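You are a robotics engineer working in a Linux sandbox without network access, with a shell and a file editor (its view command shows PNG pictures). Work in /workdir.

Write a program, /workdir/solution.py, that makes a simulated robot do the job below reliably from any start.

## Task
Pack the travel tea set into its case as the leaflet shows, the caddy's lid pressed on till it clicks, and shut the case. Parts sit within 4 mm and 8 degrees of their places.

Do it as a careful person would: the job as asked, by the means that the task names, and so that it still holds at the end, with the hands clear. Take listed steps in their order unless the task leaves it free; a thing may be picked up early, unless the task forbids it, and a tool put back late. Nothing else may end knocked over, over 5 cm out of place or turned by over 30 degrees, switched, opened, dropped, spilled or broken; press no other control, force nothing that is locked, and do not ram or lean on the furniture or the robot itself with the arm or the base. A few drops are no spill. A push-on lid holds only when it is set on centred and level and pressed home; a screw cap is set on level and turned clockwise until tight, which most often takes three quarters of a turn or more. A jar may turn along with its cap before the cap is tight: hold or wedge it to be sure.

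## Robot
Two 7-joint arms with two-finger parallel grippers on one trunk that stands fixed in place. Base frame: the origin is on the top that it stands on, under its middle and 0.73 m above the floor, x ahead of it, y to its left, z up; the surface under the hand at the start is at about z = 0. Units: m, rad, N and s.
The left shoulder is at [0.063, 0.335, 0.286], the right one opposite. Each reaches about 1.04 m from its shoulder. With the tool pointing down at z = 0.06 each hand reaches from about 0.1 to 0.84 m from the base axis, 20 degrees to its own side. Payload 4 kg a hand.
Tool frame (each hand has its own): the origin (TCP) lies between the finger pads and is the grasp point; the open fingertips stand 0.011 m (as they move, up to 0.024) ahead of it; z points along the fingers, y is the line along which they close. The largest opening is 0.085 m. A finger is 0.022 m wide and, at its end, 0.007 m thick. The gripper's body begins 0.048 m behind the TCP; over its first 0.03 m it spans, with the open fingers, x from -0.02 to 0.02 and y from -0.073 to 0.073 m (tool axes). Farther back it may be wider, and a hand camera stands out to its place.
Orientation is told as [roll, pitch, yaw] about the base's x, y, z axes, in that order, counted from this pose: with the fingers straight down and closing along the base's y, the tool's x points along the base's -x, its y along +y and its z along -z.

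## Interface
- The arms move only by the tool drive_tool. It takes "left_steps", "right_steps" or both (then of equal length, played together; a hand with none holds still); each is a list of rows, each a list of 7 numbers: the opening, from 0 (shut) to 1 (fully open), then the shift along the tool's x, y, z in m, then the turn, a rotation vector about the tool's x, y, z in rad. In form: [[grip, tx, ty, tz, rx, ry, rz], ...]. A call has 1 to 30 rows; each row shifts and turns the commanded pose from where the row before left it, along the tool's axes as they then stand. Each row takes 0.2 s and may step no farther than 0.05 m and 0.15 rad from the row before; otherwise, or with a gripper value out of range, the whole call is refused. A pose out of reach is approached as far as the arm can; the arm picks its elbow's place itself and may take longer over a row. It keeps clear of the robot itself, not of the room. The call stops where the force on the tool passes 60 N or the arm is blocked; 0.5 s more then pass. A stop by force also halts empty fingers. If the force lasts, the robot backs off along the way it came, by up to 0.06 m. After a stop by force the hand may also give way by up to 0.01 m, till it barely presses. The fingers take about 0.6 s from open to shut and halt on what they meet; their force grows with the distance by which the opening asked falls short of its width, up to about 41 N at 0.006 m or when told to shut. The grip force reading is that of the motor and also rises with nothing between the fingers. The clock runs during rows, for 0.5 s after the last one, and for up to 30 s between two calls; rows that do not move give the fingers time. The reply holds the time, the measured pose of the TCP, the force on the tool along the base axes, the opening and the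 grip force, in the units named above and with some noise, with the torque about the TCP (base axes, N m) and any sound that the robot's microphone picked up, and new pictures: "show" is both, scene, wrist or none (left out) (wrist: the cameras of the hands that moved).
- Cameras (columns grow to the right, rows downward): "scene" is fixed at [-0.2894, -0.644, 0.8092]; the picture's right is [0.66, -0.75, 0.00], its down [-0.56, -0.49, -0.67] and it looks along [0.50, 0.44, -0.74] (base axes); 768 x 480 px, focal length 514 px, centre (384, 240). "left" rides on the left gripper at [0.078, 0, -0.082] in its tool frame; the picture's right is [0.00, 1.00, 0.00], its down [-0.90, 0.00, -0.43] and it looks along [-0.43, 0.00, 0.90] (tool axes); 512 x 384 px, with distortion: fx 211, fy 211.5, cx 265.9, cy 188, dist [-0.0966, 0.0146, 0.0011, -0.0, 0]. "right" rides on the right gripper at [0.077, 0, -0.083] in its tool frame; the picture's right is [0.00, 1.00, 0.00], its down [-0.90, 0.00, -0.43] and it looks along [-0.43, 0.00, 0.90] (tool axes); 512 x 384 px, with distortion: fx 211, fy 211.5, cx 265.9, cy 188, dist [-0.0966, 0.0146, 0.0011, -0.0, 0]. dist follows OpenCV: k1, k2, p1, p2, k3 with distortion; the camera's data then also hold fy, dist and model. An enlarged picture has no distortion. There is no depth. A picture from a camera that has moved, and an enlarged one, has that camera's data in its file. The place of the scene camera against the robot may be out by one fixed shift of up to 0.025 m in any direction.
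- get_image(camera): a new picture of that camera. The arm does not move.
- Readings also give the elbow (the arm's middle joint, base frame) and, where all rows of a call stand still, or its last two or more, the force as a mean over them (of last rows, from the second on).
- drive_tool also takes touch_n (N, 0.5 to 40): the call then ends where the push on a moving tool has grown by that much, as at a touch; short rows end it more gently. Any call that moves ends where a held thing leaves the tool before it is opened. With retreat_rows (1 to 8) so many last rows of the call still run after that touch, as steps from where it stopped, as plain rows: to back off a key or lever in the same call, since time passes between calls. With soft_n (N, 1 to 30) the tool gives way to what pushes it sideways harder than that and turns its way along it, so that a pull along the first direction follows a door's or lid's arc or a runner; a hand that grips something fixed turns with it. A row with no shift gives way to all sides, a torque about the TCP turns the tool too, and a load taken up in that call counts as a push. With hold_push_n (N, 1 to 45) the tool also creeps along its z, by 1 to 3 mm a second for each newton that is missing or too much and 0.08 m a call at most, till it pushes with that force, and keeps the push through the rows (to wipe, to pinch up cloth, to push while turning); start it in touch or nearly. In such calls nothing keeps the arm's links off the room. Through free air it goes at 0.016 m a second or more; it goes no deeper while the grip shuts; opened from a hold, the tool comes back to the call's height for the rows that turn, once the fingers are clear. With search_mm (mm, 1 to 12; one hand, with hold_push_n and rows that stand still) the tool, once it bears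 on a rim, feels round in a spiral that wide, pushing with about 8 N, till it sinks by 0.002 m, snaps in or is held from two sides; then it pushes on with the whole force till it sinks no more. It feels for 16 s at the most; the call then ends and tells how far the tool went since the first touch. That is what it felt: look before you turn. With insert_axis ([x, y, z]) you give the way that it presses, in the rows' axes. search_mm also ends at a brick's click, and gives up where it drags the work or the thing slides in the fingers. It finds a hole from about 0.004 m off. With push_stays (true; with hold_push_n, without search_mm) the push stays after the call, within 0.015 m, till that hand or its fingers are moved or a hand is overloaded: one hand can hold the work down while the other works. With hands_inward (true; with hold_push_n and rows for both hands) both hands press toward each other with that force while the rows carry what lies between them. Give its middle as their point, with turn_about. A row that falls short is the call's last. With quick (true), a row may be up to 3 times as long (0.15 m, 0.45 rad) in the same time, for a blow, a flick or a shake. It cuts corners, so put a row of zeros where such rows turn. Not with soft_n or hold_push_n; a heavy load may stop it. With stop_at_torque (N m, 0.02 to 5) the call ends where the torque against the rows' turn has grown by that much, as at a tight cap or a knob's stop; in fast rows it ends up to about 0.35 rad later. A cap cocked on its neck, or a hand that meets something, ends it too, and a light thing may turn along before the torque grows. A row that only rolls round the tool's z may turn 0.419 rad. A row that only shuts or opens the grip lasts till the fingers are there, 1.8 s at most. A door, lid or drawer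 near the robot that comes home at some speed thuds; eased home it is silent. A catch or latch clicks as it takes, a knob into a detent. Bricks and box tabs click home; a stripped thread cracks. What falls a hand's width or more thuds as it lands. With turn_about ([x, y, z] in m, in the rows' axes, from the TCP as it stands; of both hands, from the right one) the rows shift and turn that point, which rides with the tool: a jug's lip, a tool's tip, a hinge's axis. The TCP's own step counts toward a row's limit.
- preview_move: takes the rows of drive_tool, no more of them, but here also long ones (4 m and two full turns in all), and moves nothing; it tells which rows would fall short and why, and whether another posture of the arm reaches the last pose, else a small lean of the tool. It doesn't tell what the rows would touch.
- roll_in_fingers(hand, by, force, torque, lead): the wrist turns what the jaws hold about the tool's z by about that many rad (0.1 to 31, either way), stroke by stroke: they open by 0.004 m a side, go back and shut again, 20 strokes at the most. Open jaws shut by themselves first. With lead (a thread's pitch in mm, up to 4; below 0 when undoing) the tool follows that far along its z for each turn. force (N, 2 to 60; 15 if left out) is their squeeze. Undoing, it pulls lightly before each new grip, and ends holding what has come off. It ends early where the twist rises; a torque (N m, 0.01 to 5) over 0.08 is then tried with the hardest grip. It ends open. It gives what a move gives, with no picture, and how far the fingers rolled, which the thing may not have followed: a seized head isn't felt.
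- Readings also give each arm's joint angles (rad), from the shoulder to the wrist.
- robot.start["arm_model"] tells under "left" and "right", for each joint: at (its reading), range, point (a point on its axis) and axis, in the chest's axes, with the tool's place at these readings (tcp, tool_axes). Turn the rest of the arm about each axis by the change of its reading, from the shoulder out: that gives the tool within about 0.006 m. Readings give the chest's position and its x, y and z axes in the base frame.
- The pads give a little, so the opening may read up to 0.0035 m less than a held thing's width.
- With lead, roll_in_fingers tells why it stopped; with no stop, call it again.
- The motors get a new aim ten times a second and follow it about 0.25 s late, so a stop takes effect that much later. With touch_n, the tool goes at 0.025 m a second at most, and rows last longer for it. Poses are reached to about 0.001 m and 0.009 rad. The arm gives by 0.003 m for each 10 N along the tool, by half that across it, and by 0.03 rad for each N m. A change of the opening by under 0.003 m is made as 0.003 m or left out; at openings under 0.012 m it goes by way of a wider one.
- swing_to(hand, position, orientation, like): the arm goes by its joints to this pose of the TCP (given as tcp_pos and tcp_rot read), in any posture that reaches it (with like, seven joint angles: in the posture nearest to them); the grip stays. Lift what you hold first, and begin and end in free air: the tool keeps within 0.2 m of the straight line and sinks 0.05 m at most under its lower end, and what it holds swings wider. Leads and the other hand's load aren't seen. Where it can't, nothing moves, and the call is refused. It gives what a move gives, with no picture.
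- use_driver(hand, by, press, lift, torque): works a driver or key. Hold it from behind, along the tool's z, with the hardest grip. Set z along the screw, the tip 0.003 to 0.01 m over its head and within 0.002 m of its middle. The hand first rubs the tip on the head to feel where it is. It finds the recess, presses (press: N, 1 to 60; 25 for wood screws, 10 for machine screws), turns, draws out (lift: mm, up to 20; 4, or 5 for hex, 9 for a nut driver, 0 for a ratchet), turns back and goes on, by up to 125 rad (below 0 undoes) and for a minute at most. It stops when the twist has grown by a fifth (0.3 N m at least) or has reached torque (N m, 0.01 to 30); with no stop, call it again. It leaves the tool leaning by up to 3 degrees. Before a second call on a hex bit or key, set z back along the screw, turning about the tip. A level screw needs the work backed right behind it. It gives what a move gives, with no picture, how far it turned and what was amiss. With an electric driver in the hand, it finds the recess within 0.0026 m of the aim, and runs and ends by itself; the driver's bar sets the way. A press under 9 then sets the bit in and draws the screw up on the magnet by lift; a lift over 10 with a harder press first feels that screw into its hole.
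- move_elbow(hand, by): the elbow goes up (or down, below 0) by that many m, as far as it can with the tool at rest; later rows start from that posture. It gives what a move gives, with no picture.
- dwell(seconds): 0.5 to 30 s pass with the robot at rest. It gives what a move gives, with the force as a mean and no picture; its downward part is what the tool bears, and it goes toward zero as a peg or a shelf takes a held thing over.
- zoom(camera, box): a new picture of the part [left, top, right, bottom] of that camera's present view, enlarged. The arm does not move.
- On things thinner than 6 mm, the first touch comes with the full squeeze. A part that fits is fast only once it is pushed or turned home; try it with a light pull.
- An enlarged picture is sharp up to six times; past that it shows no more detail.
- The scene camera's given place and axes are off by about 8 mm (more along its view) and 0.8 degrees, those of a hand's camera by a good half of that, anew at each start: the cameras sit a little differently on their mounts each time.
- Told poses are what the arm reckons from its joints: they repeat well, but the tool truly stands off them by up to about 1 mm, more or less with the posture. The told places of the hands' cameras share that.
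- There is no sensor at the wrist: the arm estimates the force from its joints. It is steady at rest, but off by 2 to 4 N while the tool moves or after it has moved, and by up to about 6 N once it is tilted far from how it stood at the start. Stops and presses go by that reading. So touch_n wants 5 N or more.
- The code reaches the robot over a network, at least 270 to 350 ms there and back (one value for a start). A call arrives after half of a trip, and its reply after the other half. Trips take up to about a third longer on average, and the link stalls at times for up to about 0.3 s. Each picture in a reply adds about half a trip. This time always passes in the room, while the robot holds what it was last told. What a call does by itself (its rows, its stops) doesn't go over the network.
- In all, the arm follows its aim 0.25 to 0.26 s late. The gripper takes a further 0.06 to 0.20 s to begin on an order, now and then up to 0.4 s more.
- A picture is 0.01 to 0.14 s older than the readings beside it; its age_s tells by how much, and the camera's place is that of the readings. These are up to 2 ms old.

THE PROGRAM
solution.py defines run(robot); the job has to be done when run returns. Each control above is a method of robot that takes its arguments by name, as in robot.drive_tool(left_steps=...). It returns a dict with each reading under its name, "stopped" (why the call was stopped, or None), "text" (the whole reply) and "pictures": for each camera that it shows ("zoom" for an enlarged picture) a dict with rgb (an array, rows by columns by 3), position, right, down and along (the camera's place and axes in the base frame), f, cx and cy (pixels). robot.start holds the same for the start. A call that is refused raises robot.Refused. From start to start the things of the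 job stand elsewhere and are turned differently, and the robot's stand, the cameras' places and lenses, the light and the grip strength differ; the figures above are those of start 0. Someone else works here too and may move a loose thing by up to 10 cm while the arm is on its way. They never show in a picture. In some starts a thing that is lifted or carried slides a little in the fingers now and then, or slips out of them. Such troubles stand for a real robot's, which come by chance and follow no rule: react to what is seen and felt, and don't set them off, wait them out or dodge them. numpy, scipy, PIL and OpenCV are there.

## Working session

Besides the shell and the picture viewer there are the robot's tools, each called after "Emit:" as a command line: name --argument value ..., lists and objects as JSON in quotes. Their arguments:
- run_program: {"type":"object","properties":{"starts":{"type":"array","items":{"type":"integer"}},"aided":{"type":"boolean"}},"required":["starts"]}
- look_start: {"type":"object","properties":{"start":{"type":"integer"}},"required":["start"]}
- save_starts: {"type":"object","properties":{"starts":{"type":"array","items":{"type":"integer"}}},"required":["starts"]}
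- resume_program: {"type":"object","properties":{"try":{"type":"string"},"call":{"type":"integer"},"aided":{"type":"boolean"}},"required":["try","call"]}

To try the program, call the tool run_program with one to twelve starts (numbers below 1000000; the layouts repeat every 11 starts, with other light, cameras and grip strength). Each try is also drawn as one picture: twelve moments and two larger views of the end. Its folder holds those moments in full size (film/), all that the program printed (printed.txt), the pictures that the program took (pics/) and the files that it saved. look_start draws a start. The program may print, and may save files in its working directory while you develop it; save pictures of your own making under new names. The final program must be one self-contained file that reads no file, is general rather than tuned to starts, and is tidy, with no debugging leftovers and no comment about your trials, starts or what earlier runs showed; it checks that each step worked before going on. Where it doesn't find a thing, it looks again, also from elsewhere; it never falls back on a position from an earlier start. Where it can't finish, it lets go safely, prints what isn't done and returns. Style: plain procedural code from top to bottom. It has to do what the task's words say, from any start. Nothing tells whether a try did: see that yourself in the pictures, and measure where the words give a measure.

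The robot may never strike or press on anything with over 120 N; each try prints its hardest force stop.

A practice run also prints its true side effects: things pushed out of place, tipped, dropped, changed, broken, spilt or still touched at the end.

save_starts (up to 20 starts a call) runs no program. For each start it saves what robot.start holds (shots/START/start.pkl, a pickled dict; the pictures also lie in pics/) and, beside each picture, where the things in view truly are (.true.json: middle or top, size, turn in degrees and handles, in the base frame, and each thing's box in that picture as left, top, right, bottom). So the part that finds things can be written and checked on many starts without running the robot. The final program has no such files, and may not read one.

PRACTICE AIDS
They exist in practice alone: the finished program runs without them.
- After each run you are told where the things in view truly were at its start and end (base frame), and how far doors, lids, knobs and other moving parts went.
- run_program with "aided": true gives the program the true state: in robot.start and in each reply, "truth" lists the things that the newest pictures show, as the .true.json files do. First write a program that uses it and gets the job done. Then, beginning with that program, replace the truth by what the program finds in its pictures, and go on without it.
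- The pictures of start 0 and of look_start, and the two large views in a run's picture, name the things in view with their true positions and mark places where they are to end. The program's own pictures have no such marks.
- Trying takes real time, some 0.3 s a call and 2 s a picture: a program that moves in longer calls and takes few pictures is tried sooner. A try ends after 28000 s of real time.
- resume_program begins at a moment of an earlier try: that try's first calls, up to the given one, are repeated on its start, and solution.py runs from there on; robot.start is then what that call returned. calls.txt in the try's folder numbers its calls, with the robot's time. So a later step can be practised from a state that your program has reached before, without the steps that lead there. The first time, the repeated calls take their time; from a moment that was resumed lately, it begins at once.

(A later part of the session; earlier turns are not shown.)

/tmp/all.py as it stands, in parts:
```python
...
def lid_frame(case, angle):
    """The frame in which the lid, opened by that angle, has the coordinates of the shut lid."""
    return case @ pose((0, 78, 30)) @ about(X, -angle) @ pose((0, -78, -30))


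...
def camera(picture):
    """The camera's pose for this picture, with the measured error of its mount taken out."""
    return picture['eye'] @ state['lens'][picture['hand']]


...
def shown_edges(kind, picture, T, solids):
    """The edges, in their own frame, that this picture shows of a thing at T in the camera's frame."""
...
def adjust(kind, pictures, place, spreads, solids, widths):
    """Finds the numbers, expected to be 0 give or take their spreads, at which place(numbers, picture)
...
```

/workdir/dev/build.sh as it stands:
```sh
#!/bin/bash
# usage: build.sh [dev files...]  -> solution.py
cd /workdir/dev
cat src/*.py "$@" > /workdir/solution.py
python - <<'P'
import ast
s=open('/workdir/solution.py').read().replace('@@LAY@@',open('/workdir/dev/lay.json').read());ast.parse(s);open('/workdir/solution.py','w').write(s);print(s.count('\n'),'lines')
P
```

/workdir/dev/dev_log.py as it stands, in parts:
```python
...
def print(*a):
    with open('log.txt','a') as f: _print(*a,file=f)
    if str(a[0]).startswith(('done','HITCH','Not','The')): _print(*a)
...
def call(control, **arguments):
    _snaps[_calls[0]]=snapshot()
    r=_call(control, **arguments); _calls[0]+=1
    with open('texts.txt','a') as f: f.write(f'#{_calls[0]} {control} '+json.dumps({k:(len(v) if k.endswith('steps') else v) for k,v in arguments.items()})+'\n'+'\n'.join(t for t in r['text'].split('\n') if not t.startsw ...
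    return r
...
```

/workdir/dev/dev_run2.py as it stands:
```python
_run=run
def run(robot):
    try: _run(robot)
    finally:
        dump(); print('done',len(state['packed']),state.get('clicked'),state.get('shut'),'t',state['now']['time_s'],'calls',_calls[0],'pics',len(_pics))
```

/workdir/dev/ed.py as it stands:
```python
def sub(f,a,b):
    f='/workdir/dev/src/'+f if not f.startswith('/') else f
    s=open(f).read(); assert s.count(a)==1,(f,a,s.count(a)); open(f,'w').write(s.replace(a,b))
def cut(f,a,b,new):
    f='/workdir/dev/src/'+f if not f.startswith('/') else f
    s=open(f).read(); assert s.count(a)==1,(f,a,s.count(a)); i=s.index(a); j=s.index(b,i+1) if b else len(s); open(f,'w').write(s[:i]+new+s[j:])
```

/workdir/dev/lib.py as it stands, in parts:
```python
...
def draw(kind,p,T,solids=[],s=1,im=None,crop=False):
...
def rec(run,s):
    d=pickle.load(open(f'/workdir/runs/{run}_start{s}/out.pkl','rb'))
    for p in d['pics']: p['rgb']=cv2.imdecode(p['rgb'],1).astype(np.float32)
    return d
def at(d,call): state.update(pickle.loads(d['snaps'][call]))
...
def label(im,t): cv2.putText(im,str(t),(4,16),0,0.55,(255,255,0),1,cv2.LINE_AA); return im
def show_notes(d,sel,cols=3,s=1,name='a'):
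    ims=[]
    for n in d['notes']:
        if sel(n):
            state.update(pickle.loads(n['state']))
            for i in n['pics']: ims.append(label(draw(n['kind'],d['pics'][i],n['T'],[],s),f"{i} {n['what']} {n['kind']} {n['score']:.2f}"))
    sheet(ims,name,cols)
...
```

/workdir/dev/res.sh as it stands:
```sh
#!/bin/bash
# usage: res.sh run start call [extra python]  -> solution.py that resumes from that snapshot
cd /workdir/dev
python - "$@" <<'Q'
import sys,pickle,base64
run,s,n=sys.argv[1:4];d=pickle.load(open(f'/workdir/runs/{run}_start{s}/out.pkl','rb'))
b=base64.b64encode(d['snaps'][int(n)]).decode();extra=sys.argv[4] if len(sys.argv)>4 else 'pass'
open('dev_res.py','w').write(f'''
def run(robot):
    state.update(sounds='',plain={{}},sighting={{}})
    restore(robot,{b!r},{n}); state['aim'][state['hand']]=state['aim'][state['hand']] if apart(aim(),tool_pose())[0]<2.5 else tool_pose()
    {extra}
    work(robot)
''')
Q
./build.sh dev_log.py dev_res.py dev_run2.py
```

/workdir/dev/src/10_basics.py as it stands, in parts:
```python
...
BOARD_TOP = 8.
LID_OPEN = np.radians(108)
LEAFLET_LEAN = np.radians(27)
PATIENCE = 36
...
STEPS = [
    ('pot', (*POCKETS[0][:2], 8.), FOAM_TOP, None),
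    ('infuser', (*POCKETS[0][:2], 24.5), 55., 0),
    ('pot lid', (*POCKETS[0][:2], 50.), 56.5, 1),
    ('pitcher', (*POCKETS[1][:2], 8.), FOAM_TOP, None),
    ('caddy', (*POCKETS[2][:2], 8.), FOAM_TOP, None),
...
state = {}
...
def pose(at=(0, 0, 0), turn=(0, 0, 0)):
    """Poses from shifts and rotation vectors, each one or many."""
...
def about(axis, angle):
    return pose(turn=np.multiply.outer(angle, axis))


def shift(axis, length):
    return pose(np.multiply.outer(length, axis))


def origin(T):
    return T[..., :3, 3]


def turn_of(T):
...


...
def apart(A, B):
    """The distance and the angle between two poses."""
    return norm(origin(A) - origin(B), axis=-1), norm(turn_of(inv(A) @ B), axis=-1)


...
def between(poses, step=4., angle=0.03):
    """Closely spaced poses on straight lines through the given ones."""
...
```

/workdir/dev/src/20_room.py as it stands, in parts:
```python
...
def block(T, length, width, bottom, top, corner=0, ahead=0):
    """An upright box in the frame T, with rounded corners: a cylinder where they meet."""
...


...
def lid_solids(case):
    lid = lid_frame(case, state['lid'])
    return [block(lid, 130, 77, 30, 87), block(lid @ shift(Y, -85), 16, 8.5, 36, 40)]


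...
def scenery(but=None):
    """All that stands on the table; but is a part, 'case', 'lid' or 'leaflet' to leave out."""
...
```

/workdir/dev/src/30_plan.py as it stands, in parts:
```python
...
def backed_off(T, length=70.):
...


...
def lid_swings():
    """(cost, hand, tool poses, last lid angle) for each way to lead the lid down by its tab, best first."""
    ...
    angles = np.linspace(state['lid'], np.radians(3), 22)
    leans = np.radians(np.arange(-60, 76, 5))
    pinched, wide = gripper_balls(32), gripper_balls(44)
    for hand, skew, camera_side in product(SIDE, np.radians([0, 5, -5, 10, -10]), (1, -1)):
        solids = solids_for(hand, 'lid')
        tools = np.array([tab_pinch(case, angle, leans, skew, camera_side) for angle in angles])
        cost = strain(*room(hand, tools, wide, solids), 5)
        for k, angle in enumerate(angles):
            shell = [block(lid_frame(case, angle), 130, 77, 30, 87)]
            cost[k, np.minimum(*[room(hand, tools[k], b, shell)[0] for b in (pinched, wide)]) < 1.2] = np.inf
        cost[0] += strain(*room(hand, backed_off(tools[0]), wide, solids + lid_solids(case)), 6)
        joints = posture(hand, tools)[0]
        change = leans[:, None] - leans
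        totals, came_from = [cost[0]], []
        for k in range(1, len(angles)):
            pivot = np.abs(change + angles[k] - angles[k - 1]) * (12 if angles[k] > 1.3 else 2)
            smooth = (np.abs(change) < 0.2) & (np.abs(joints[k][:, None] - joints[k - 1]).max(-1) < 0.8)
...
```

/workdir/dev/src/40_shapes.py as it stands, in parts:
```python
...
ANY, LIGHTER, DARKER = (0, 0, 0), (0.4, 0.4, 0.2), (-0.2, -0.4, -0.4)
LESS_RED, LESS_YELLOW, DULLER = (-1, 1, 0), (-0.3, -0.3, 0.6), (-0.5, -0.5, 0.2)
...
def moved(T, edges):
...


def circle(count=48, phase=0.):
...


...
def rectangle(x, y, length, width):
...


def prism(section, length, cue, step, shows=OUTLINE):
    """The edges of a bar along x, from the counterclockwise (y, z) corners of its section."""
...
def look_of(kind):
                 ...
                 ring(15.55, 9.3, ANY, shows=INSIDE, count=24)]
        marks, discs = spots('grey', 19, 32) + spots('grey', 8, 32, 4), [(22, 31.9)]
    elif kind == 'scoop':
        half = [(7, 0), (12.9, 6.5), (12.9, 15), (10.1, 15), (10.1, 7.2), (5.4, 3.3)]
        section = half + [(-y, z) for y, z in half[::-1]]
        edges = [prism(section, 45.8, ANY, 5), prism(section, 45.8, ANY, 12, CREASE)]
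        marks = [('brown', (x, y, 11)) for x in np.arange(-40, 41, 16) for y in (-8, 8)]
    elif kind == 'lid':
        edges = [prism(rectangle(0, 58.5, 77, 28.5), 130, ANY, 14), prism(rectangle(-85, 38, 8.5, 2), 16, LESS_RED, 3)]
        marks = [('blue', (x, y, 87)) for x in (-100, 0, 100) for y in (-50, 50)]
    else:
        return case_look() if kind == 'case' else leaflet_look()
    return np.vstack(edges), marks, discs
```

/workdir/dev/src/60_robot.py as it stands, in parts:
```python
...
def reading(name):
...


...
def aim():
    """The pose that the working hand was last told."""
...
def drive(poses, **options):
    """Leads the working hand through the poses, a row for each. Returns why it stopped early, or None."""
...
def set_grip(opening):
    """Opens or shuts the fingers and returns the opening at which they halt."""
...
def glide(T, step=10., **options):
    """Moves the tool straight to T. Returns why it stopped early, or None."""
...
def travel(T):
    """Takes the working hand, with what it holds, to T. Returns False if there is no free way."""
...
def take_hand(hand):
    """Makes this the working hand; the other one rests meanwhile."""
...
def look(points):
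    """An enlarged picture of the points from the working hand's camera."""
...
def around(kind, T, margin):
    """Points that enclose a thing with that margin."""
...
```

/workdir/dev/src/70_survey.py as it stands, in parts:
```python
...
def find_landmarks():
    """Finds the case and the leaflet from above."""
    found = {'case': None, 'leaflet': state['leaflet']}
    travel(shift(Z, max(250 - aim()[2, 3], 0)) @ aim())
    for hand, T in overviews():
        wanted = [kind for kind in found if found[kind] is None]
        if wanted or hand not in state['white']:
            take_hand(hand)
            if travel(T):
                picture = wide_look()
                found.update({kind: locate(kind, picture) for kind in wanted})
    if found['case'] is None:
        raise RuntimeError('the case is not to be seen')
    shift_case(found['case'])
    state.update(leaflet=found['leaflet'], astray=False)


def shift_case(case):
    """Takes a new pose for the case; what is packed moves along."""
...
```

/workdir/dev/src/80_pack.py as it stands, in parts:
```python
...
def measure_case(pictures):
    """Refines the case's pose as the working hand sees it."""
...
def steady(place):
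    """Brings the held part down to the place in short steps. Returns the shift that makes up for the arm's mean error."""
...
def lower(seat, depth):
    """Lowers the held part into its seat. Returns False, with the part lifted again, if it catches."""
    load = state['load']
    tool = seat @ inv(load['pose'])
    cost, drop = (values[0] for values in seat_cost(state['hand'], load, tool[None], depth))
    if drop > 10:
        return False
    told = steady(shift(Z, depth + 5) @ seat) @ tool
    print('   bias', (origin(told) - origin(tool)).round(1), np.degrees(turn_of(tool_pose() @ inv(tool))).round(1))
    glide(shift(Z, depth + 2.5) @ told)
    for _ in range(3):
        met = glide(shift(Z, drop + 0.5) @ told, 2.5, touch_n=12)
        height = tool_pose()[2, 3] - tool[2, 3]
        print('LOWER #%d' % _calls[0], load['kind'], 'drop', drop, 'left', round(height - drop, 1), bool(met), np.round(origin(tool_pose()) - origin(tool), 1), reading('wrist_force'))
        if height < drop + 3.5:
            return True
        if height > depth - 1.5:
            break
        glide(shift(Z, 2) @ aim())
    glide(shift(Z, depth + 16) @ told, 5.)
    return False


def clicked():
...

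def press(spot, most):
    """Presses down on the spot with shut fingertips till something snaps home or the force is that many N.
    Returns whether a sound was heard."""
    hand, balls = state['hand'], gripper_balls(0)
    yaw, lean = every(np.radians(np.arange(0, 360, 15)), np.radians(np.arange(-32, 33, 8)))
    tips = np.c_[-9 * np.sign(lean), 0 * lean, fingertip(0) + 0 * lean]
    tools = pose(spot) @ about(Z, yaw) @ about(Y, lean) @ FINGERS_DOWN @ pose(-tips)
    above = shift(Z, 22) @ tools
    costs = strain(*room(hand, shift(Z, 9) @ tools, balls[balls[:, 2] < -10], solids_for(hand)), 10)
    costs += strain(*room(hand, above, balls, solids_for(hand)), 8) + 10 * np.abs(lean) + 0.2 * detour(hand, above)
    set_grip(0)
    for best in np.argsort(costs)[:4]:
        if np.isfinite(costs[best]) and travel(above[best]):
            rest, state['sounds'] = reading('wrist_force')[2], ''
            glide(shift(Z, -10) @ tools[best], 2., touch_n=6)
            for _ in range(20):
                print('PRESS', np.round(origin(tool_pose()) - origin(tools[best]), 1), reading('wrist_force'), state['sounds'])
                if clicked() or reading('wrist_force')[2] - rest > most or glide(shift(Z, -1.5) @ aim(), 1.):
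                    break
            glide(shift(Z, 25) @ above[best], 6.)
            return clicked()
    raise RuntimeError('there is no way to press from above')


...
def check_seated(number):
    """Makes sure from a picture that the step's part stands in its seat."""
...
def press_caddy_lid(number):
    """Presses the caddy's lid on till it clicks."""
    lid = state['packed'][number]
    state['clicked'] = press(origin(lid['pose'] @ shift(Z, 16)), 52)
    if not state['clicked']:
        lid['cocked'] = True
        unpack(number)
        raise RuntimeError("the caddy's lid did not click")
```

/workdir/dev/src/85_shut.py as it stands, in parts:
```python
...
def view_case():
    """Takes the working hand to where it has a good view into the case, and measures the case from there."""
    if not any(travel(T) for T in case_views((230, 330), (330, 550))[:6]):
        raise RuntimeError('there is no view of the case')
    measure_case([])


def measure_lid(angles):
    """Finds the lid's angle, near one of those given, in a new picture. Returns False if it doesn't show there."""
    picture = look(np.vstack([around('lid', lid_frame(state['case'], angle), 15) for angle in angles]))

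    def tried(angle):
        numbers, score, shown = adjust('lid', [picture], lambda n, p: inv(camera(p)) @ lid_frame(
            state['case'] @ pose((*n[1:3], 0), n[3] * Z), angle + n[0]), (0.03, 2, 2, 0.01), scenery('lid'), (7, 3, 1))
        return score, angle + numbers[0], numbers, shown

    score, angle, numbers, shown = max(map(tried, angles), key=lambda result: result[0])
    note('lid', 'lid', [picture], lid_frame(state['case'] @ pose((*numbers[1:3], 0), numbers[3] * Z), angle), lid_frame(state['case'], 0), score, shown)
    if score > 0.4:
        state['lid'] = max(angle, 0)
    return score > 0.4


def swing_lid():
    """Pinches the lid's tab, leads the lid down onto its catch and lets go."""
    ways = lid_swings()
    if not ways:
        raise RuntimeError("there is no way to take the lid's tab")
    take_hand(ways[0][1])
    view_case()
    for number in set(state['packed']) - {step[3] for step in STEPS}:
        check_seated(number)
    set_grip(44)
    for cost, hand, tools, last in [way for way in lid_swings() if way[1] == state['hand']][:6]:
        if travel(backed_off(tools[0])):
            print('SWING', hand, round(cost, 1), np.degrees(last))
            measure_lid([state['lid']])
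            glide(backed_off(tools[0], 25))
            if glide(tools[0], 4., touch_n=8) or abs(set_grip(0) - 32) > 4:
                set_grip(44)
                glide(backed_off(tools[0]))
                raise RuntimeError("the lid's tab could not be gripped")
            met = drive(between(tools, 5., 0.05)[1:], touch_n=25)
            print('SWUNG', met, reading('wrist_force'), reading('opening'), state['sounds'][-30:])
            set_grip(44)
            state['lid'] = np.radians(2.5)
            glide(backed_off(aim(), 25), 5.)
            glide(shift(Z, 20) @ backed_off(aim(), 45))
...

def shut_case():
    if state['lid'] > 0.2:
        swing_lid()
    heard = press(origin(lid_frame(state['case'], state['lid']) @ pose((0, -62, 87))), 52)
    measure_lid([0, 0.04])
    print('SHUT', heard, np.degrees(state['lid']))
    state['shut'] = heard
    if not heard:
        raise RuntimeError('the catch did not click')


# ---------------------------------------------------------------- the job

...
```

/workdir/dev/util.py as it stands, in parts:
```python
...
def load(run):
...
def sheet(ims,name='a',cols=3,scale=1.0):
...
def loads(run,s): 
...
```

Emit:
resume_program --try "017_start3" --call 347 --aided true

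```text
start 3: the program ran to its end; ended at 744 s after 53 calls; force stops 0; side effects: none; picture: runs/018_start3/film.png
truly, at the start (base frame, m): travel tea case middle [0.263, -0.236, 0.015], turned -88.0 degrees; little clay pot middle [0.169, 0.093, 0.032], turned -175.0 degrees; infuser basket middle [0.363, 0.227, 0.02], turned -169.0 degrees; clay pot lid middle [0.281, -0.037, 0.012], turned 166.0 degrees; glass tea pitcher middle [0.195, -0.41, 0.039], turned 88.0 degrees; small tea caddy middle [0.394, -0.531, 0.036], turned -101.0 degrees; small clay cup middle [0.257, 0.213, 0.024], turned 152.0 degrees; small clay cup middle [0.375, -0.037, 0.016], turned -157.0 degrees; small clay cup middle [0.195, -0.489, 0.024], turned 138.0 degrees; small clay cup middle [0.28, -0.469, 0.024], turned -56.0 degrees; bamboo tea scoop middle [0.287, -0.614, 0.014], turned 96.0 degrees; caddy lid middle [0.155, -0.578, 0.014], turned 126.0 degrees; tea set leaflet middle [0.551, 0.041, 0.133], turned -87.0 degrees; travel tea case lid middle [0.398, -0.232, 0.093], turned to 108.0 degrees (shut 0.0, open 108.0); second tea set board middle [0.283, -0.5, 0.004], turned -90.0 degrees; first tea set board middle [0.283, 0.11, 0.004], turned -90.0 degrees
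truly, at the end (base frame, m): travel tea case middle [0.262, -0.237, 0.015], turned -88.0 degrees; infuser basket middle [0.286, -0.163, 0.041], turned 69.0 degrees; small clay cup middle [0.217, -0.149, 0.034], turned 163.0 degrees; second tea set board middle [0.283, -0.5, 0.004], turned -90.0 degrees
truly, parts that move: travel tea case lid turns from 0 (shut) to 108 (open) degrees: 108 at the start, -0 to 108 on the way, -0 at the end
done 11 True True t 744.2 calls 400 pics 12
```

```bash
cd /workdir; cut -c1-200 runs/018_start3/log.txt; grep -i "heard\|sound" runs/018_start3/texts.txt | head
```

```text
   load scoop #349 pic [0] [-0.1  1.2  0.3] [ 0.7 -0.3 -0. ] score 0.79 shown 0.96
   case case #350 pic [0, 1] [ 0.8 -0.4 -1.1] [-0.2 -0.2 -0.1] score 0.82 shown 0.18
   bias [-1.2 -0.4  0.6] [-0.1 -0.1  0.3]
LOWER #356 scoop drop 3.0 left 0.3 False [ 0.1 -0.3  3.3] [ 0.9  0.9 -1.3]
   measure scoop #360 pic [2] [0.3 1.  0. ] [ 2.6 -0.4 -0.2] score 0.79 shown 0.59
SEATED scoop [0.3 1.  0. ] [ 2.6 -0.4 -0.2]
OFF 2.3577179125805308 0.0053294750434945285 [ 0.2  -0.15  0.36  1.99 -0.02  1.16 -0.55]
   case case #367 pic [3] [-0.   0.4 -1.3] [-0.  -0.   0.1] score 0.86 shown 0.90
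   measure pot lid #368 pic [4] [-0.5  0.1 -0.5] [ 0.5 -0.7 -0. ] score 0.86 shown 1.00
SEATED pot lid [ 0.6  0.  -0.1] [ 1.1 -0.5 -0. ]
   measure pitcher #369 pic [5] [-0.2 -0.2  0.5] [ 0.2 -0.2 -0.9] score 0.94 shown 0.83
SEATED pitcher [-0.2  0.3  0.3] [-0.2 -0.1 -0.1]
   measure caddy lid #370 pic [6] [ 0.3  0.3 -1.5] [0.5 0.9 0.2] score 0.83 shown 0.92
SEATED caddy lid [-0.4 -0.1 -0. ] [0.1 2.8 0. ]
   measure cup #371 pic [7] [ 0.1 -0.4  0.2] [-0.3  0.1 -0. ] score 0.96 shown 0.82
SEATED cup [ 0.4 -0.8  0.3] [-0.3  0.1 -0. ]
   measure cup #372 pic [8] [0.4 0.6 0.7] [-0.  -0.2 -0. ] score 0.95 shown 0.82
SEATED cup [0.5 0.1 0.3] [0.  0.1 0. ]
   measure scoop #373 pic [9] [ 0.7 -1.7  0.2] [-1.1 -0.1 -0.1] score 0.82 shown 0.79
SEATED scoop [ 1.  -0.7  0.2] [ 1.5 -0.5 -0.3]
SWING left 25.2 3.0000000000000004
   lid lid #376 pic [10] [ -0.7  71.1 113.5] [-109.2    0.7   -0.5] score 0.50 shown 1.00
SWUNG None [ 0.4 -0.4  5.4] 0.0319                               
PRESS [-0.1 -0.8 -5.2] [ 0.3 -0.1  3.6]  
PRESS [-0.2 -0.8 -5.6] [0.2 0.6 5.5]   
PRESS [-0.2 -0.8 -6.1] [0.3 1.2 7.2]    
PRESS [-0.3 -0.8 -6.3] [-0.6  0.   8.5]     
PRESS [-0.5 -0.7 -6.7] [-0.6  0.7 10.3]      
PRESS [-0.7 -0.7 -7.1] [-0.5  1.3 12. ]       
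PRESS [ -0.5  -0.  -11.1] [-1.2  1.5  8.3]       click 
   lid lid #396 pic [11] [-3.7  1.3 -0.4] [0.3 0.  0.1] score 0.38 shown 0.91
SHUT True 2.5
OFF 4.039293528497777 0.003628151573416942 [-0.5   0.17  0.62  1.47 -0.1   1.53  0.12]
done 11 True True t 744.2 calls 400 pics 12
heard: click
```

View /workdir/runs/018_start3/film.png

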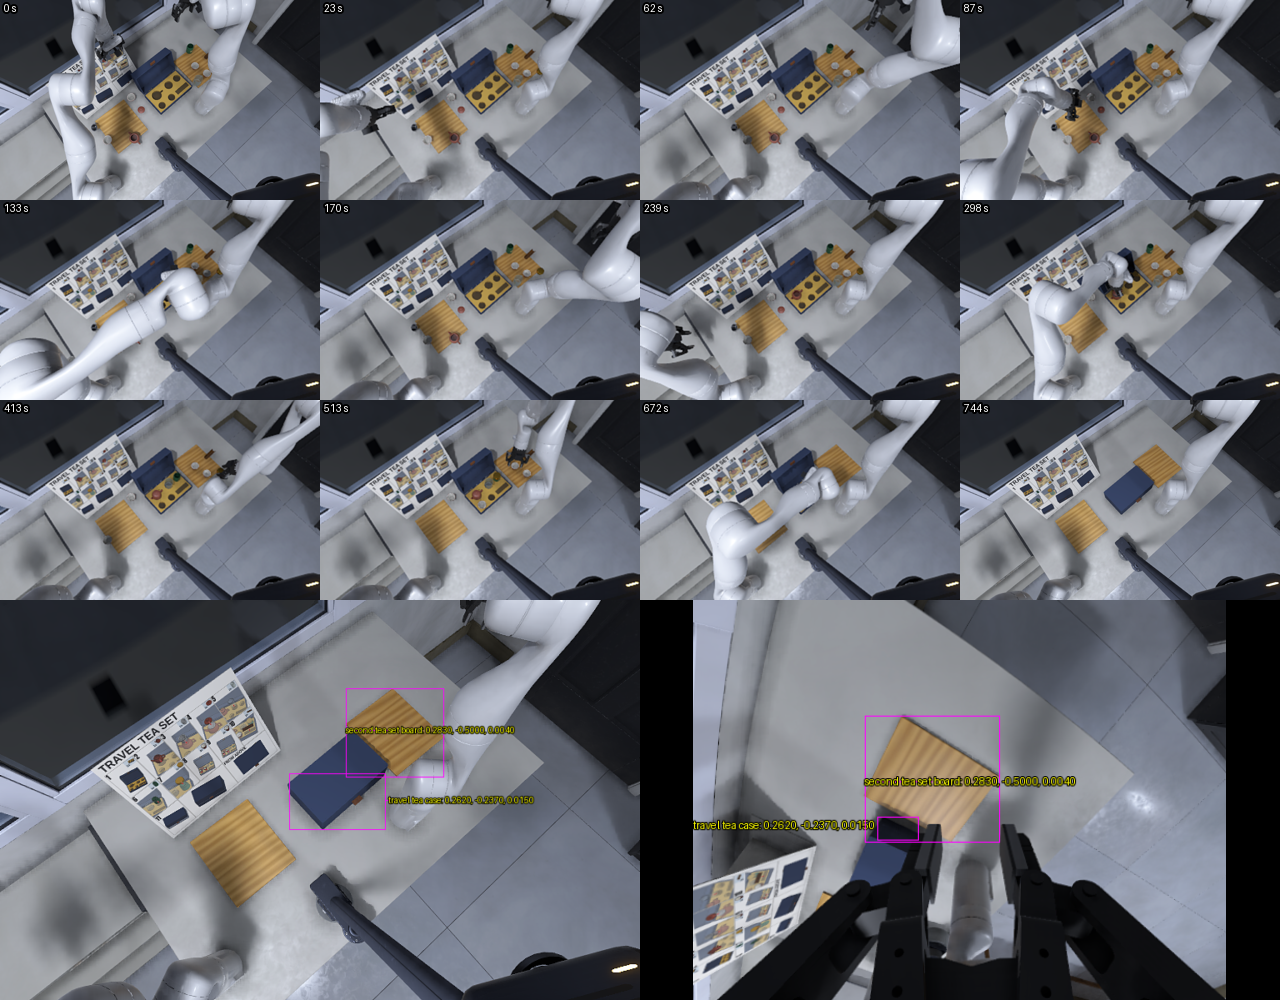

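```bash
cd /workdir/dev; cat > t2.py <<'P'
from lib import *
d=rec('018',3)
ims=[]
for n in d['notes']:
    if n['what']=='lid':
        state.update(pickle.loads(n['state']));p=d['pics'][n['pics'][0]];ims.append(draw('lid',p,n['T'],[],1.5))
        print(np.degrees(state['lid']))
p=d['pics'][3];at(d,p['call']+1);ims.append(draw('lid',p,lid_frame(state['case'],LID_OPEN),[],1.5))
d=rec('017',3);p=d['pics'][2];at(d,50);ims.append(draw('lid',p,lid_frame(state['case'],LID_OPEN),[],1.5))
sheet(ims,'a',2)
P
python t2.py; grep -n -i "lid" layouts.json | head -3 | cut -c1-200; python - <<'P'
import json
v=json.load(open('/workdir/dev/layouts.json'))['3']
v=[x for x in v.values() if isinstance(x,list)][0] if isinstance(v,dict) else v
print([t for t in v if 'case' in t['name']])
P
```

```text
108.0
2.5
1:{"0": {"things": [{"name": "travel tea case", "centre": [0.215, -0.223, 0.015], "size": [0.26, 0.154, 0.03], "yaw": -89.0, "tilt": 0, "foot_top_z": [0.0, 0.03]}, {"name": "little clay pot", "centre"
[{'name': 'travel tea case', 'centre': [0.263, -0.236, 0.015], 'size': [0.26, 0.154, 0.03], 'yaw': -88.0, 'tilt': 0, 'foot_top_z': [0.0, 0.03]}, {'name': 'travel tea case lid', 'centre': [0.398, -0.232, 0.093], 'handles': [[0.399, -0.232, 0.183]], 'moves': 'turns', 'axis': [-0.03, 1.0, 0.0], 'pivot': [0.34, -0.233, 0.03], 'now': 108.0, 'shut_open': [0.0, 108.0]}]
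```

View /workdir/pics/a.png

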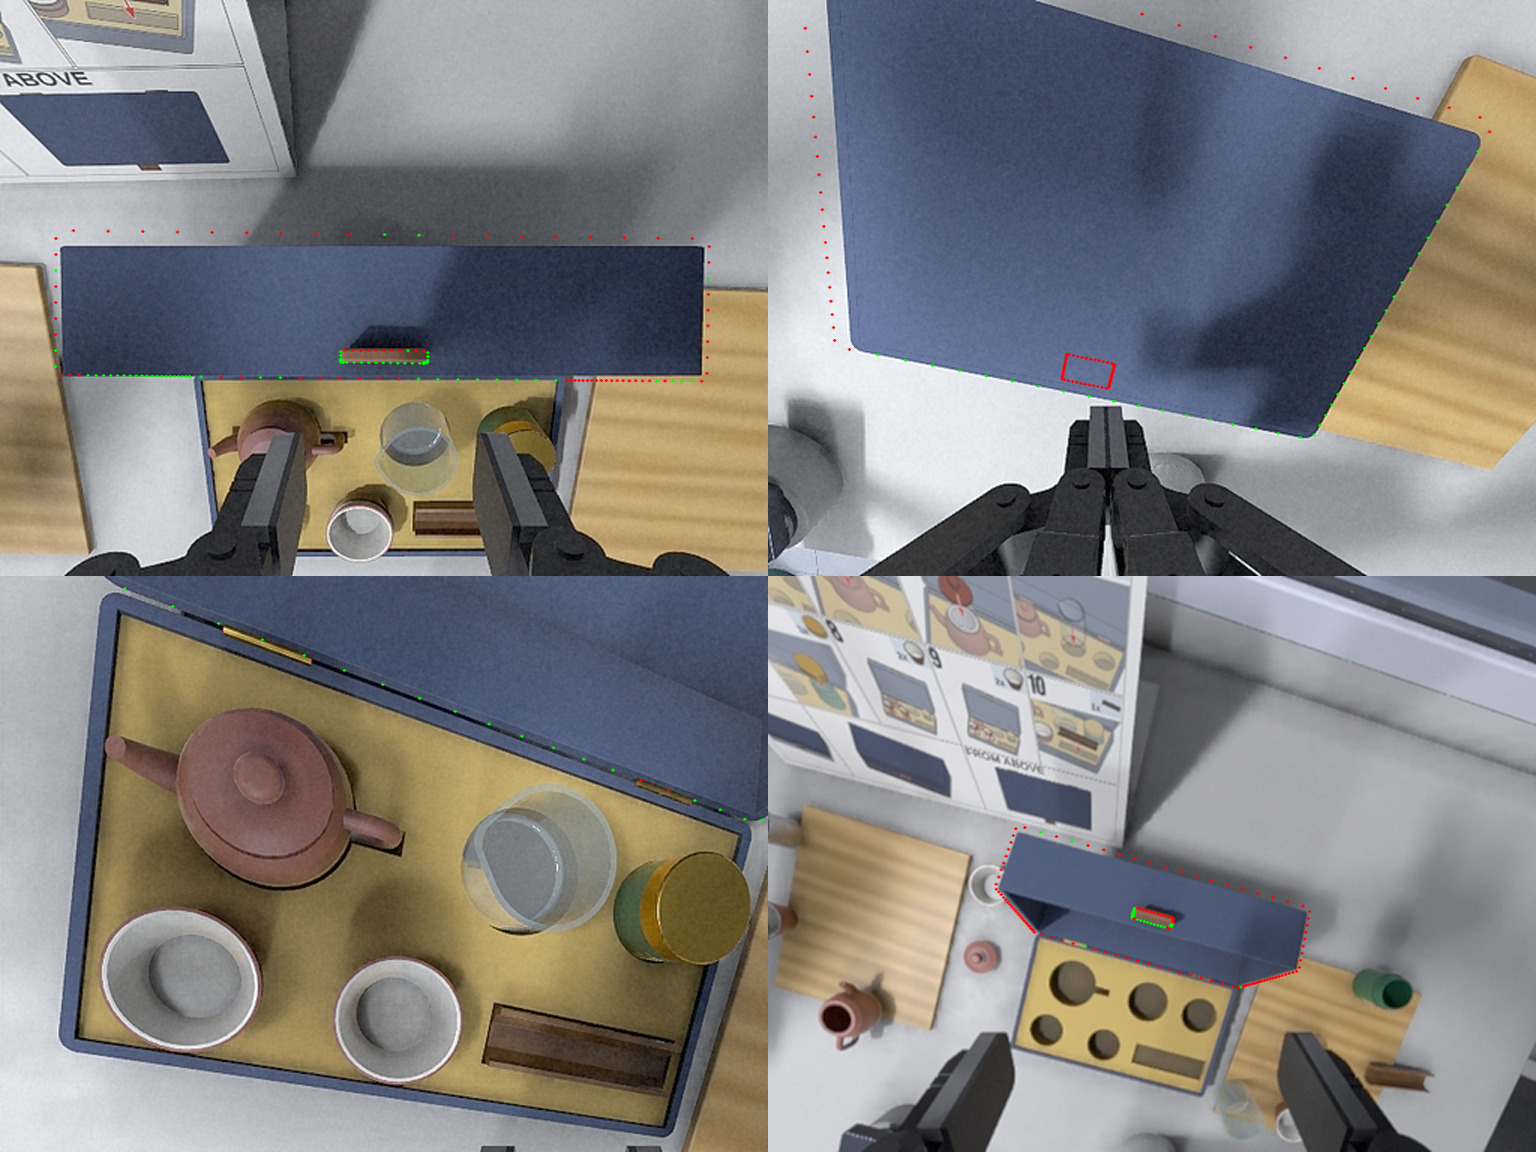

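```bash
cd /workdir/dev; python - <<'P'
from ed import *
sub('10_basics.py',"LID_OPEN = np.radians(108)\n","LID_OPEN, LID_ON_CATCH = np.radians([108, 2.5])\nLID_TOP = 82.\n")
sub('20_room.py',"block(lid, 130, 77, 30, 87)","block(lid, 130, 77, 30, LID_TOP + 2)")
sub('30_plan.py',"130, 77, 30, 87)]","130, 77, 30, LID_TOP + 2)]")
sub('40_shapes.py',"prism(rectangle(0, 58.5, 77, 28.5), 130, ANY, 14), prism(rectangle(-85, 38, 8.5, 2), 16, LESS_RED, 3)]","prism(rectangle(0, 56, 76.7, 26), 129.3, ANY, 8), prism(rectangle(-85, 38, 8.5, 2), 16, LESS_RED, 3)]")
sub('40_shapes.py',"(x, y, 87))","(x, y, LID_TOP))")
cut('85_shut.py',"def measure_lid(","# ---------------------------------------------------------------- the job",'''def measure_lid(angles):
    """Finds the lid's angle, near one of those given, in a new picture."""
    picture = look(np.vstack([around('lid', lid_frame(state['case'], angle), 15) for angle in angles]))

    def tried(angle):
        def place(numbers, _):
            case = state['case'] @ pose((*numbers[1:3], 0), numbers[3] * Z)
            return inv(camera(picture)) @ lid_frame(case, angle + numbers[0])

        solids = scenery('lid') + [block(lid_frame(state['case'], angle), 120, 67, 42, 72)]
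        numbers, score, shown = adjust('lid', [picture], place, (0.03, 3, 3, 0.01), solids, (10, 5, 2, 1.5))
        note('lid', 'lid', [picture], camera(picture) @ place(numbers, 0), lid_frame(state['case'], angle), score, shown)
        return score, angle + numbers[0]

    score, angle = max(map(tried, angles))
    if score < 0.55:
        state['astray'] = True
        raise RuntimeError("the case's lid is not where it was")
    state['lid'] = max(angle, 0)


def lead_lid(tools):
    """Pinches the tab from where the hand stands backed off, and leads the lid down; if it is blocked, up again."""
    path = between(tools, 5., 0.05)
    glide(backed_off(tools[0], 25))
    done = not glide(tools[0], 4., touch_n=8) and abs(set_grip(0) - 32) < 4
    if done and drive(path[1:], touch_n=25):
        reached = np.argmin(apart(path, aim())[0])
        done = reached > len(path) - 4
        if not done:
            drive(path[reached::-1], touch_n=25)
    print('SWUNG', done, reading('wrist_force'), reading('opening'), state['sounds'].split())
    set_grip(44)
    glide(backed_off(aim(), 25), 5.)
    glide(shift(Z, 20) @ backed_off(aim(), 45))
    if not done:
        raise RuntimeError('the lid could not be led down by its tab')


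def lower_lid():
    """Looks the packed parts over once more and lowers the case's lid onto its catch."""
    ways = lid_swings()
    if ways:
        take_hand(ways[0][1])
    view_case()
    measure_case([])
    for number in set(state['packed']) - {step[3] for step in STEPS}:
        check_seated(number)
    set_grip(44)
    for cost, hand, tools, last in [way for way in lid_swings() if way[1] == state['hand']][:6]:
        if travel(backed_off(tools[0])):
            print('SWING', hand, round(cost, 1), np.degrees(last))
            measure_lid([state['lid']])
            state['sounds'] = ''
            lead_lid(tools)
            state['lid'] = LID_ON_CATCH
            return
    raise RuntimeError("there is no way to the lid's tab")


def latch_lid():
    """Presses the lowered lid home, unless it has latched already."""
    view_case()
    measure_lid([LID_ON_CATCH / 2, LID_OPEN])
    print('LID', np.degrees(state['lid']))
    if state['lid'] > 0.1:
        raise RuntimeError('the lid is not down')
    if state['lid'] < 0.4 * LID_ON_CATCH and clicked():
        state['shut'] = True
    elif not press(origin(lid_frame(state['case'], state['lid']) @ pose((0, -66, LID_TOP))), 53):
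        raise RuntimeError('the catch did not click')


''')
sub('85_shut.py',"""view into the case, and measures the case from there.""","""view of the case.""")
sub('85_shut.py',"        raise RuntimeError('there is no view of the case')\n    measure_case([])\n","        raise RuntimeError('there is no view of the case')\n")
sub('85_shut.py',"    else:\n        shut_case()","    elif state['lid'] > 0.2:\n        lower_lid()\n    else:\n        latch_lid()")
sub('70_survey.py',"""    found = {'case': None, 'leaflet': state['leaflet']}
""","""    shell = 'case' if state['lid'] > 0.2 else 'lid'
    found = {shell: None, 'leaflet': state['leaflet']}
""")
sub('70_survey.py',"""    if found['case'] is None:
        raise RuntimeError('the case is not to be seen')
    shift_case(found['case'])
""","""    if found[shell] is None:
        raise RuntimeError('the case is not to be seen')
    reversed_ = shell == 'lid' and apart(found[shell], state['case'])[1] > np.pi / 2
    shift_case(found[shell] @ about(Z, np.pi * reversed_))
""")
P
cat > t2.py <<'P'
from lib import *
d=rec('018',3)
def note(w,k,p,T,b,sc,sh): D=inv(b)@T;print(origin(D),np.degrees(turn_of(D)),sc,sh); ims.append(draw('lid',p[0],T,[],1.5))
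ims=[]
for n in d['notes']:
    if n['what']=='lid':
        state.update(pickle.loads(n['state']));look=lambda x: d['pics'][n['pics'][0]]
        measure_lid([LID_ON_CATCH/2,LID_OPEN]);print(np.degrees(state['lid']))
sheet(ims,'a',2)
P
python t2.py
```

```text
Traceback (most recent call last):
  File "/workdir/dev/t2.py", line 8, in <module>
    measure_lid([LID_ON_CATCH/2,LID_OPEN]);print(np.degrees(state['lid']))
    ~~~~~~~~~~~^^^^^^^^^^^^^^^^^^^^^^^^^^^
  File "/tmp/all.py", line 1717, in measure_lid
    picture = look(np.vstack([around('lid', lid_frame(state['case'], angle), 15) for angle in angles]))
  File "/tmp/all.py", line 1147, in look
    rays = placed(inv(eye_at(hand, tool_pose())), points)
                                   ~~~~~~~~~^^
  File "/tmp/all.py", line 1037, in tool_pose
    return pose(1000 * reading('tcp_pos'), Rotation.from_euler('xyz', reading('tcp_rot')).as_rotvec()) @ FINGERS_DOWN
                       ~~~~~~~^^^^^^^^^^^
  File "/tmp/all.py", line 1033, in reading
    return np.array(state['now'][state['hand'] + '_' + name])
                    ~~~~~^^^^^^^
KeyError: 'now'
```

```bash
cd /workdir/dev; python - <<'P'
from ed import *
cut('85_shut.py',"def latch_lid(","# ---------------------------------------------------------------- the job",'''def latch_lid():
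    """Presses the lowered lid home and looks whether it stays so."""
    view_case()
    measure_lid([LID_ON_CATCH / 2, LID_OPEN])
    print('LID', np.degrees(state['lid']))
    if state['lid'] > 0.1:
        raise RuntimeError('the lid is not down')
    if not clicked():
        press(origin(lid_frame(state['case'], state['lid']) @ pose((0, -66, LID_TOP))))
        view_case()
        measure_lid([LID_ON_CATCH / 2])
        print('LID', np.degrees(state['lid']))
    state['shut'] = state['lid'] < (1 if clicked() else 0.3) * LID_ON_CATCH
    if not state['shut']:
        state['sounds'] = ''
        raise RuntimeError("the lid's catch has not taken")


''')
sub('80_pack.py',"rest, state['sounds'] = reading('wrist_force')[2], ''","rest = reading('wrist_force')[2]")
sub('80_pack.py',"- rest > most or","- rest > 53 or")
sub('80_pack.py',"            return clicked()\n","            return\n")
cut('80_pack.py',"def press(spot","    hand, balls = state","""def press(spot):
    \"\"\"Presses down on the spot with shut fingertips, ever harder, till something clicks home.\"\"\"
""")
sub('80_pack.py',"""    state['clicked'] = press(origin(lid['pose'] @ shift(Z, 16)), 52)
""","""    if not clicked():
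        press(origin(lid['pose'] @ shift(Z, 16)))
    state['clicked'] = clicked()
""")
sub('80_pack.py',"    told = steady(","    state['sounds'] = ''\n    told = steady(")
P
sed -i 's/^from lib import \*/from lib import *\nimport lib/; s/look=lambda/lib.note=note;lib.look=lambda/' t2.py; python t2.py
```

```text
[-4.91 -4.73  1.95] [-1.49  0.   -0.09] 0.521669444793991 0.41517857142857145
[-0.32  0.69 -2.45] [-1.98  0.02  0.01] 0.563510801413482 1.0
109.9842779165347
[ 0.76 -1.1  -1.69] [ 1.22 -0.    0.  ] 0.7434708273238267 0.8214285714285714
[ 0.29 -1.91  5.96] [ 0.29 -0.98 -0.32] 0.36634657830911704 0.19196428571428573
0.03412399093219818
```

```bash
cd /workdir/dev; cat > t2.py <<'P'
from lib import *
# free-form fit of the lid's box and tab over many calibrated pictures
P=[]
for run,s in (('017',3),('017',0),('018',3)):
    d=rec(run,s);n=[n for n in d['notes'] if n['what']=='case'][0];st=pickle.loads(n['state'])
    for p in (d['pics'][:14] if run=='017' else [d['pics'][10]]): P.append((p,st,n['T']))
ims=[]
for p,st,C in P:
    state.update(st);L=lid_frame(C,LID_OPEN)
    e,sh=shown_edges('lid',p,inv(camera(p))@L,[block(L,120,67,42,72)])
    if sh>.75:
        def place(n,_): return inv(camera(p))@lid_frame(C@pose((*n[1:3],0),n[3]*Z),LID_OPEN+n[0])
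        n,sc,sh=adjust('lid',[p],place,(.03,3,3,.01),[block(L,120,67,42,72)],(10,5,2,1.5));print(p['id'],np.degrees(n[0]).round(1),n[1:3],round(sc,2),round(sh,2))
        ims.append(label(draw('lid',p,L,[],1.5),p['id']))
sheet(ims[-4:],'a',2)
P
python t2.py
```

```text
2 -0.8 [-0.36  2.49] 0.55 1.0
2 -0.8 [-1.02  3.76] 0.52 1.0
10 1.9 [-0.06 -4.6 ] 0.53 1.0
```

View /workdir/pics/a.png

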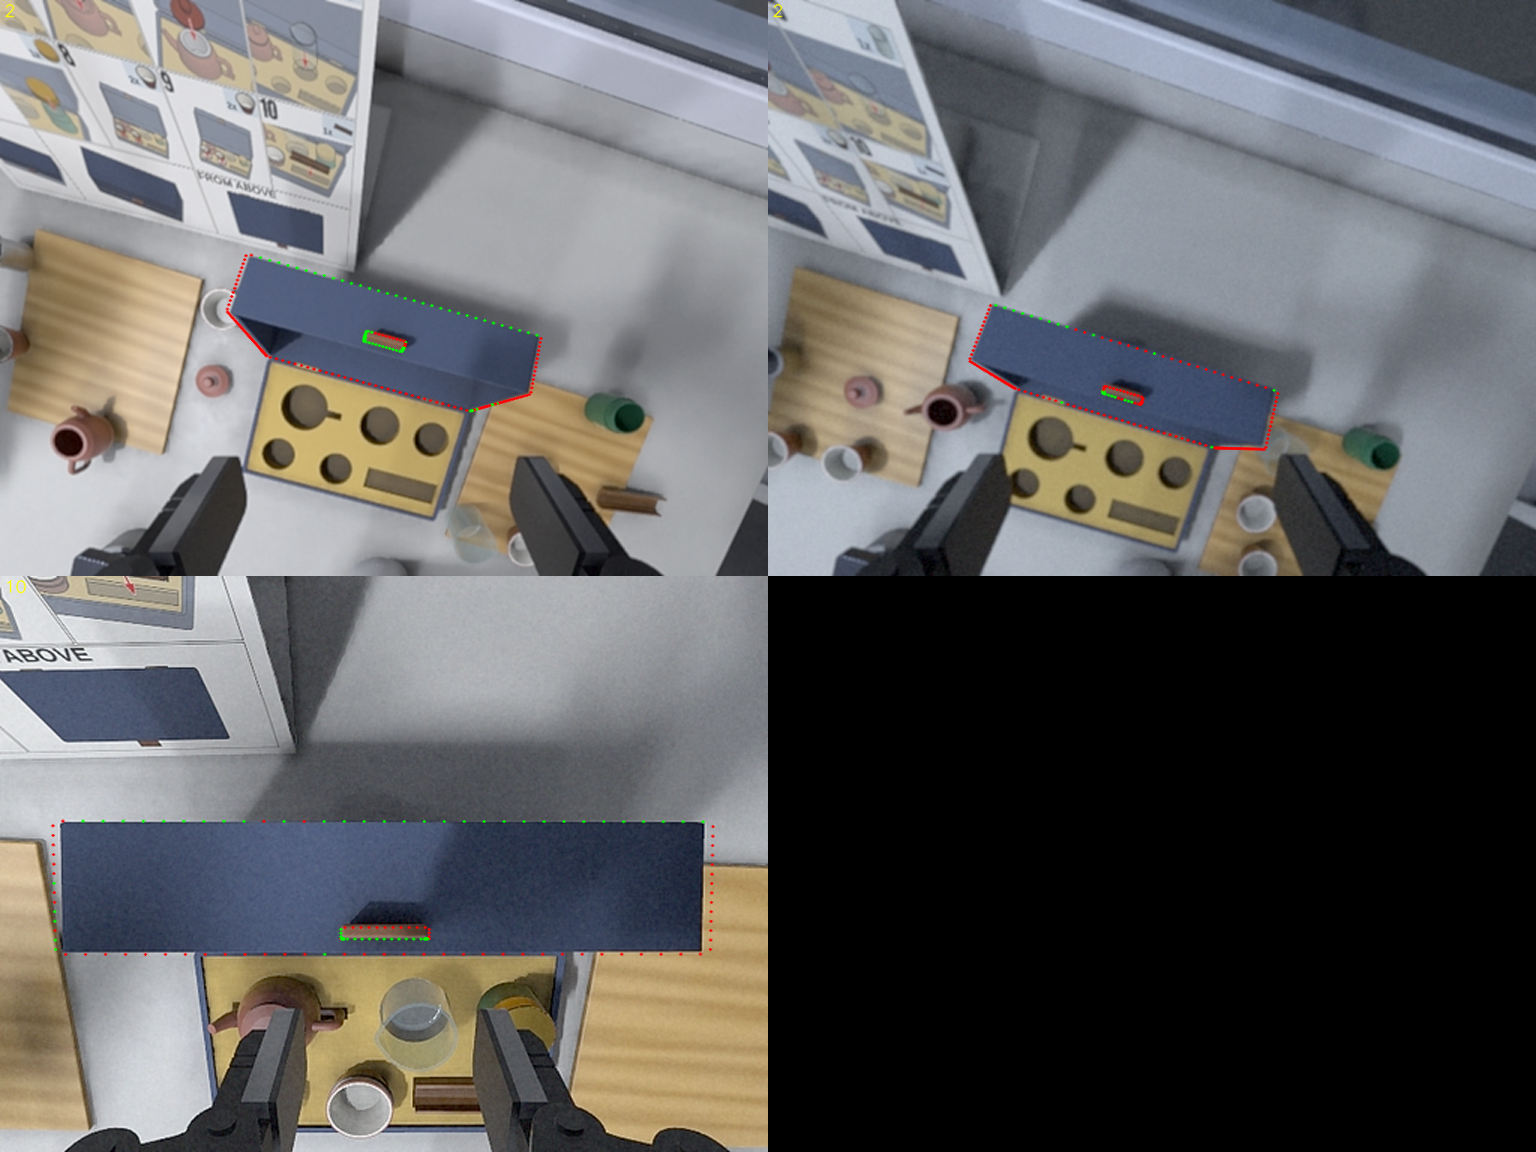

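```bash
cd /workdir/dev; python - <<'P'
from ed import *
sub('40_shapes.py',"        edges = [prism(rectangle(0, 56, 76.7, 26), 129.3, ANY, 8), prism(rectangle(-85, 38, 8.5, 2), 16, LESS_RED, 3)]","""        corners = circle(12, 0.5)[:, :2]
        shell = prism(6 * corners + np.sign(corners) * [71.1, 124.1], 26, ANY, 10)
        edges = [moved(pose(56 * Z, np.pi / 2 * Y), shell), prism(rectangle(-85, 38, 8.5, 2), 15.7, LESS_RED, 6)]""")
sub('85_shut.py',"        return score, angle + numbers[0]","        return score * min(shown / 0.6, 1), angle + numbers[0]")
P
python t2.py;cat > t4.py <<'P'
from lib import *
import lib
d=rec('018',3)
def note(w,k,p,T,b,sc,sh): D=inv(b)@T;print(origin(D),np.degrees(turn_of(D)),sc,sh); ims.append(draw('lid',p[0],T,[],1.5))
ims=[]
for n in d['notes']:
    if n['what']=='lid':
        state.update(pickle.loads(n['state']));lib.note=note;lib.look=lambda x: d['pics'][n['pics'][0]]
        measure_lid([LID_ON_CATCH/2,LID_OPEN]);print(np.degrees(state['lid']))
P
python t4.py
```

```text
2 2.0 [ 0.98 -4.5 ] 0.61 1.0
2 1.7 [-0.29 -3.3 ] 0.58 1.0
10 1.8 [-0.08 -4.54] 0.67 1.0
[-3.73 -3.04 -3.07] [ 2.21  0.   -0.09] 0.7177944271108255 0.4238095238095238
[ 0.07  0.37 -1.26] [-0.6   0.04  0.01] 0.7772618936913277 1.0
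108.59797173821664
[ 0.83 -0.79 -2.24] [ 1.63 -0.    0.05] 0.8831380589568167 0.8333333333333334
[-2.64 -2.69  8.27] [-0.04 -0.19 -0.06] 0.4424803677098196 0.2571428571428571
0.0
```

```bash
cd /workdir/dev; ./build.sh dev_log.py dev_run2.py
```

```text
1892 lines
```

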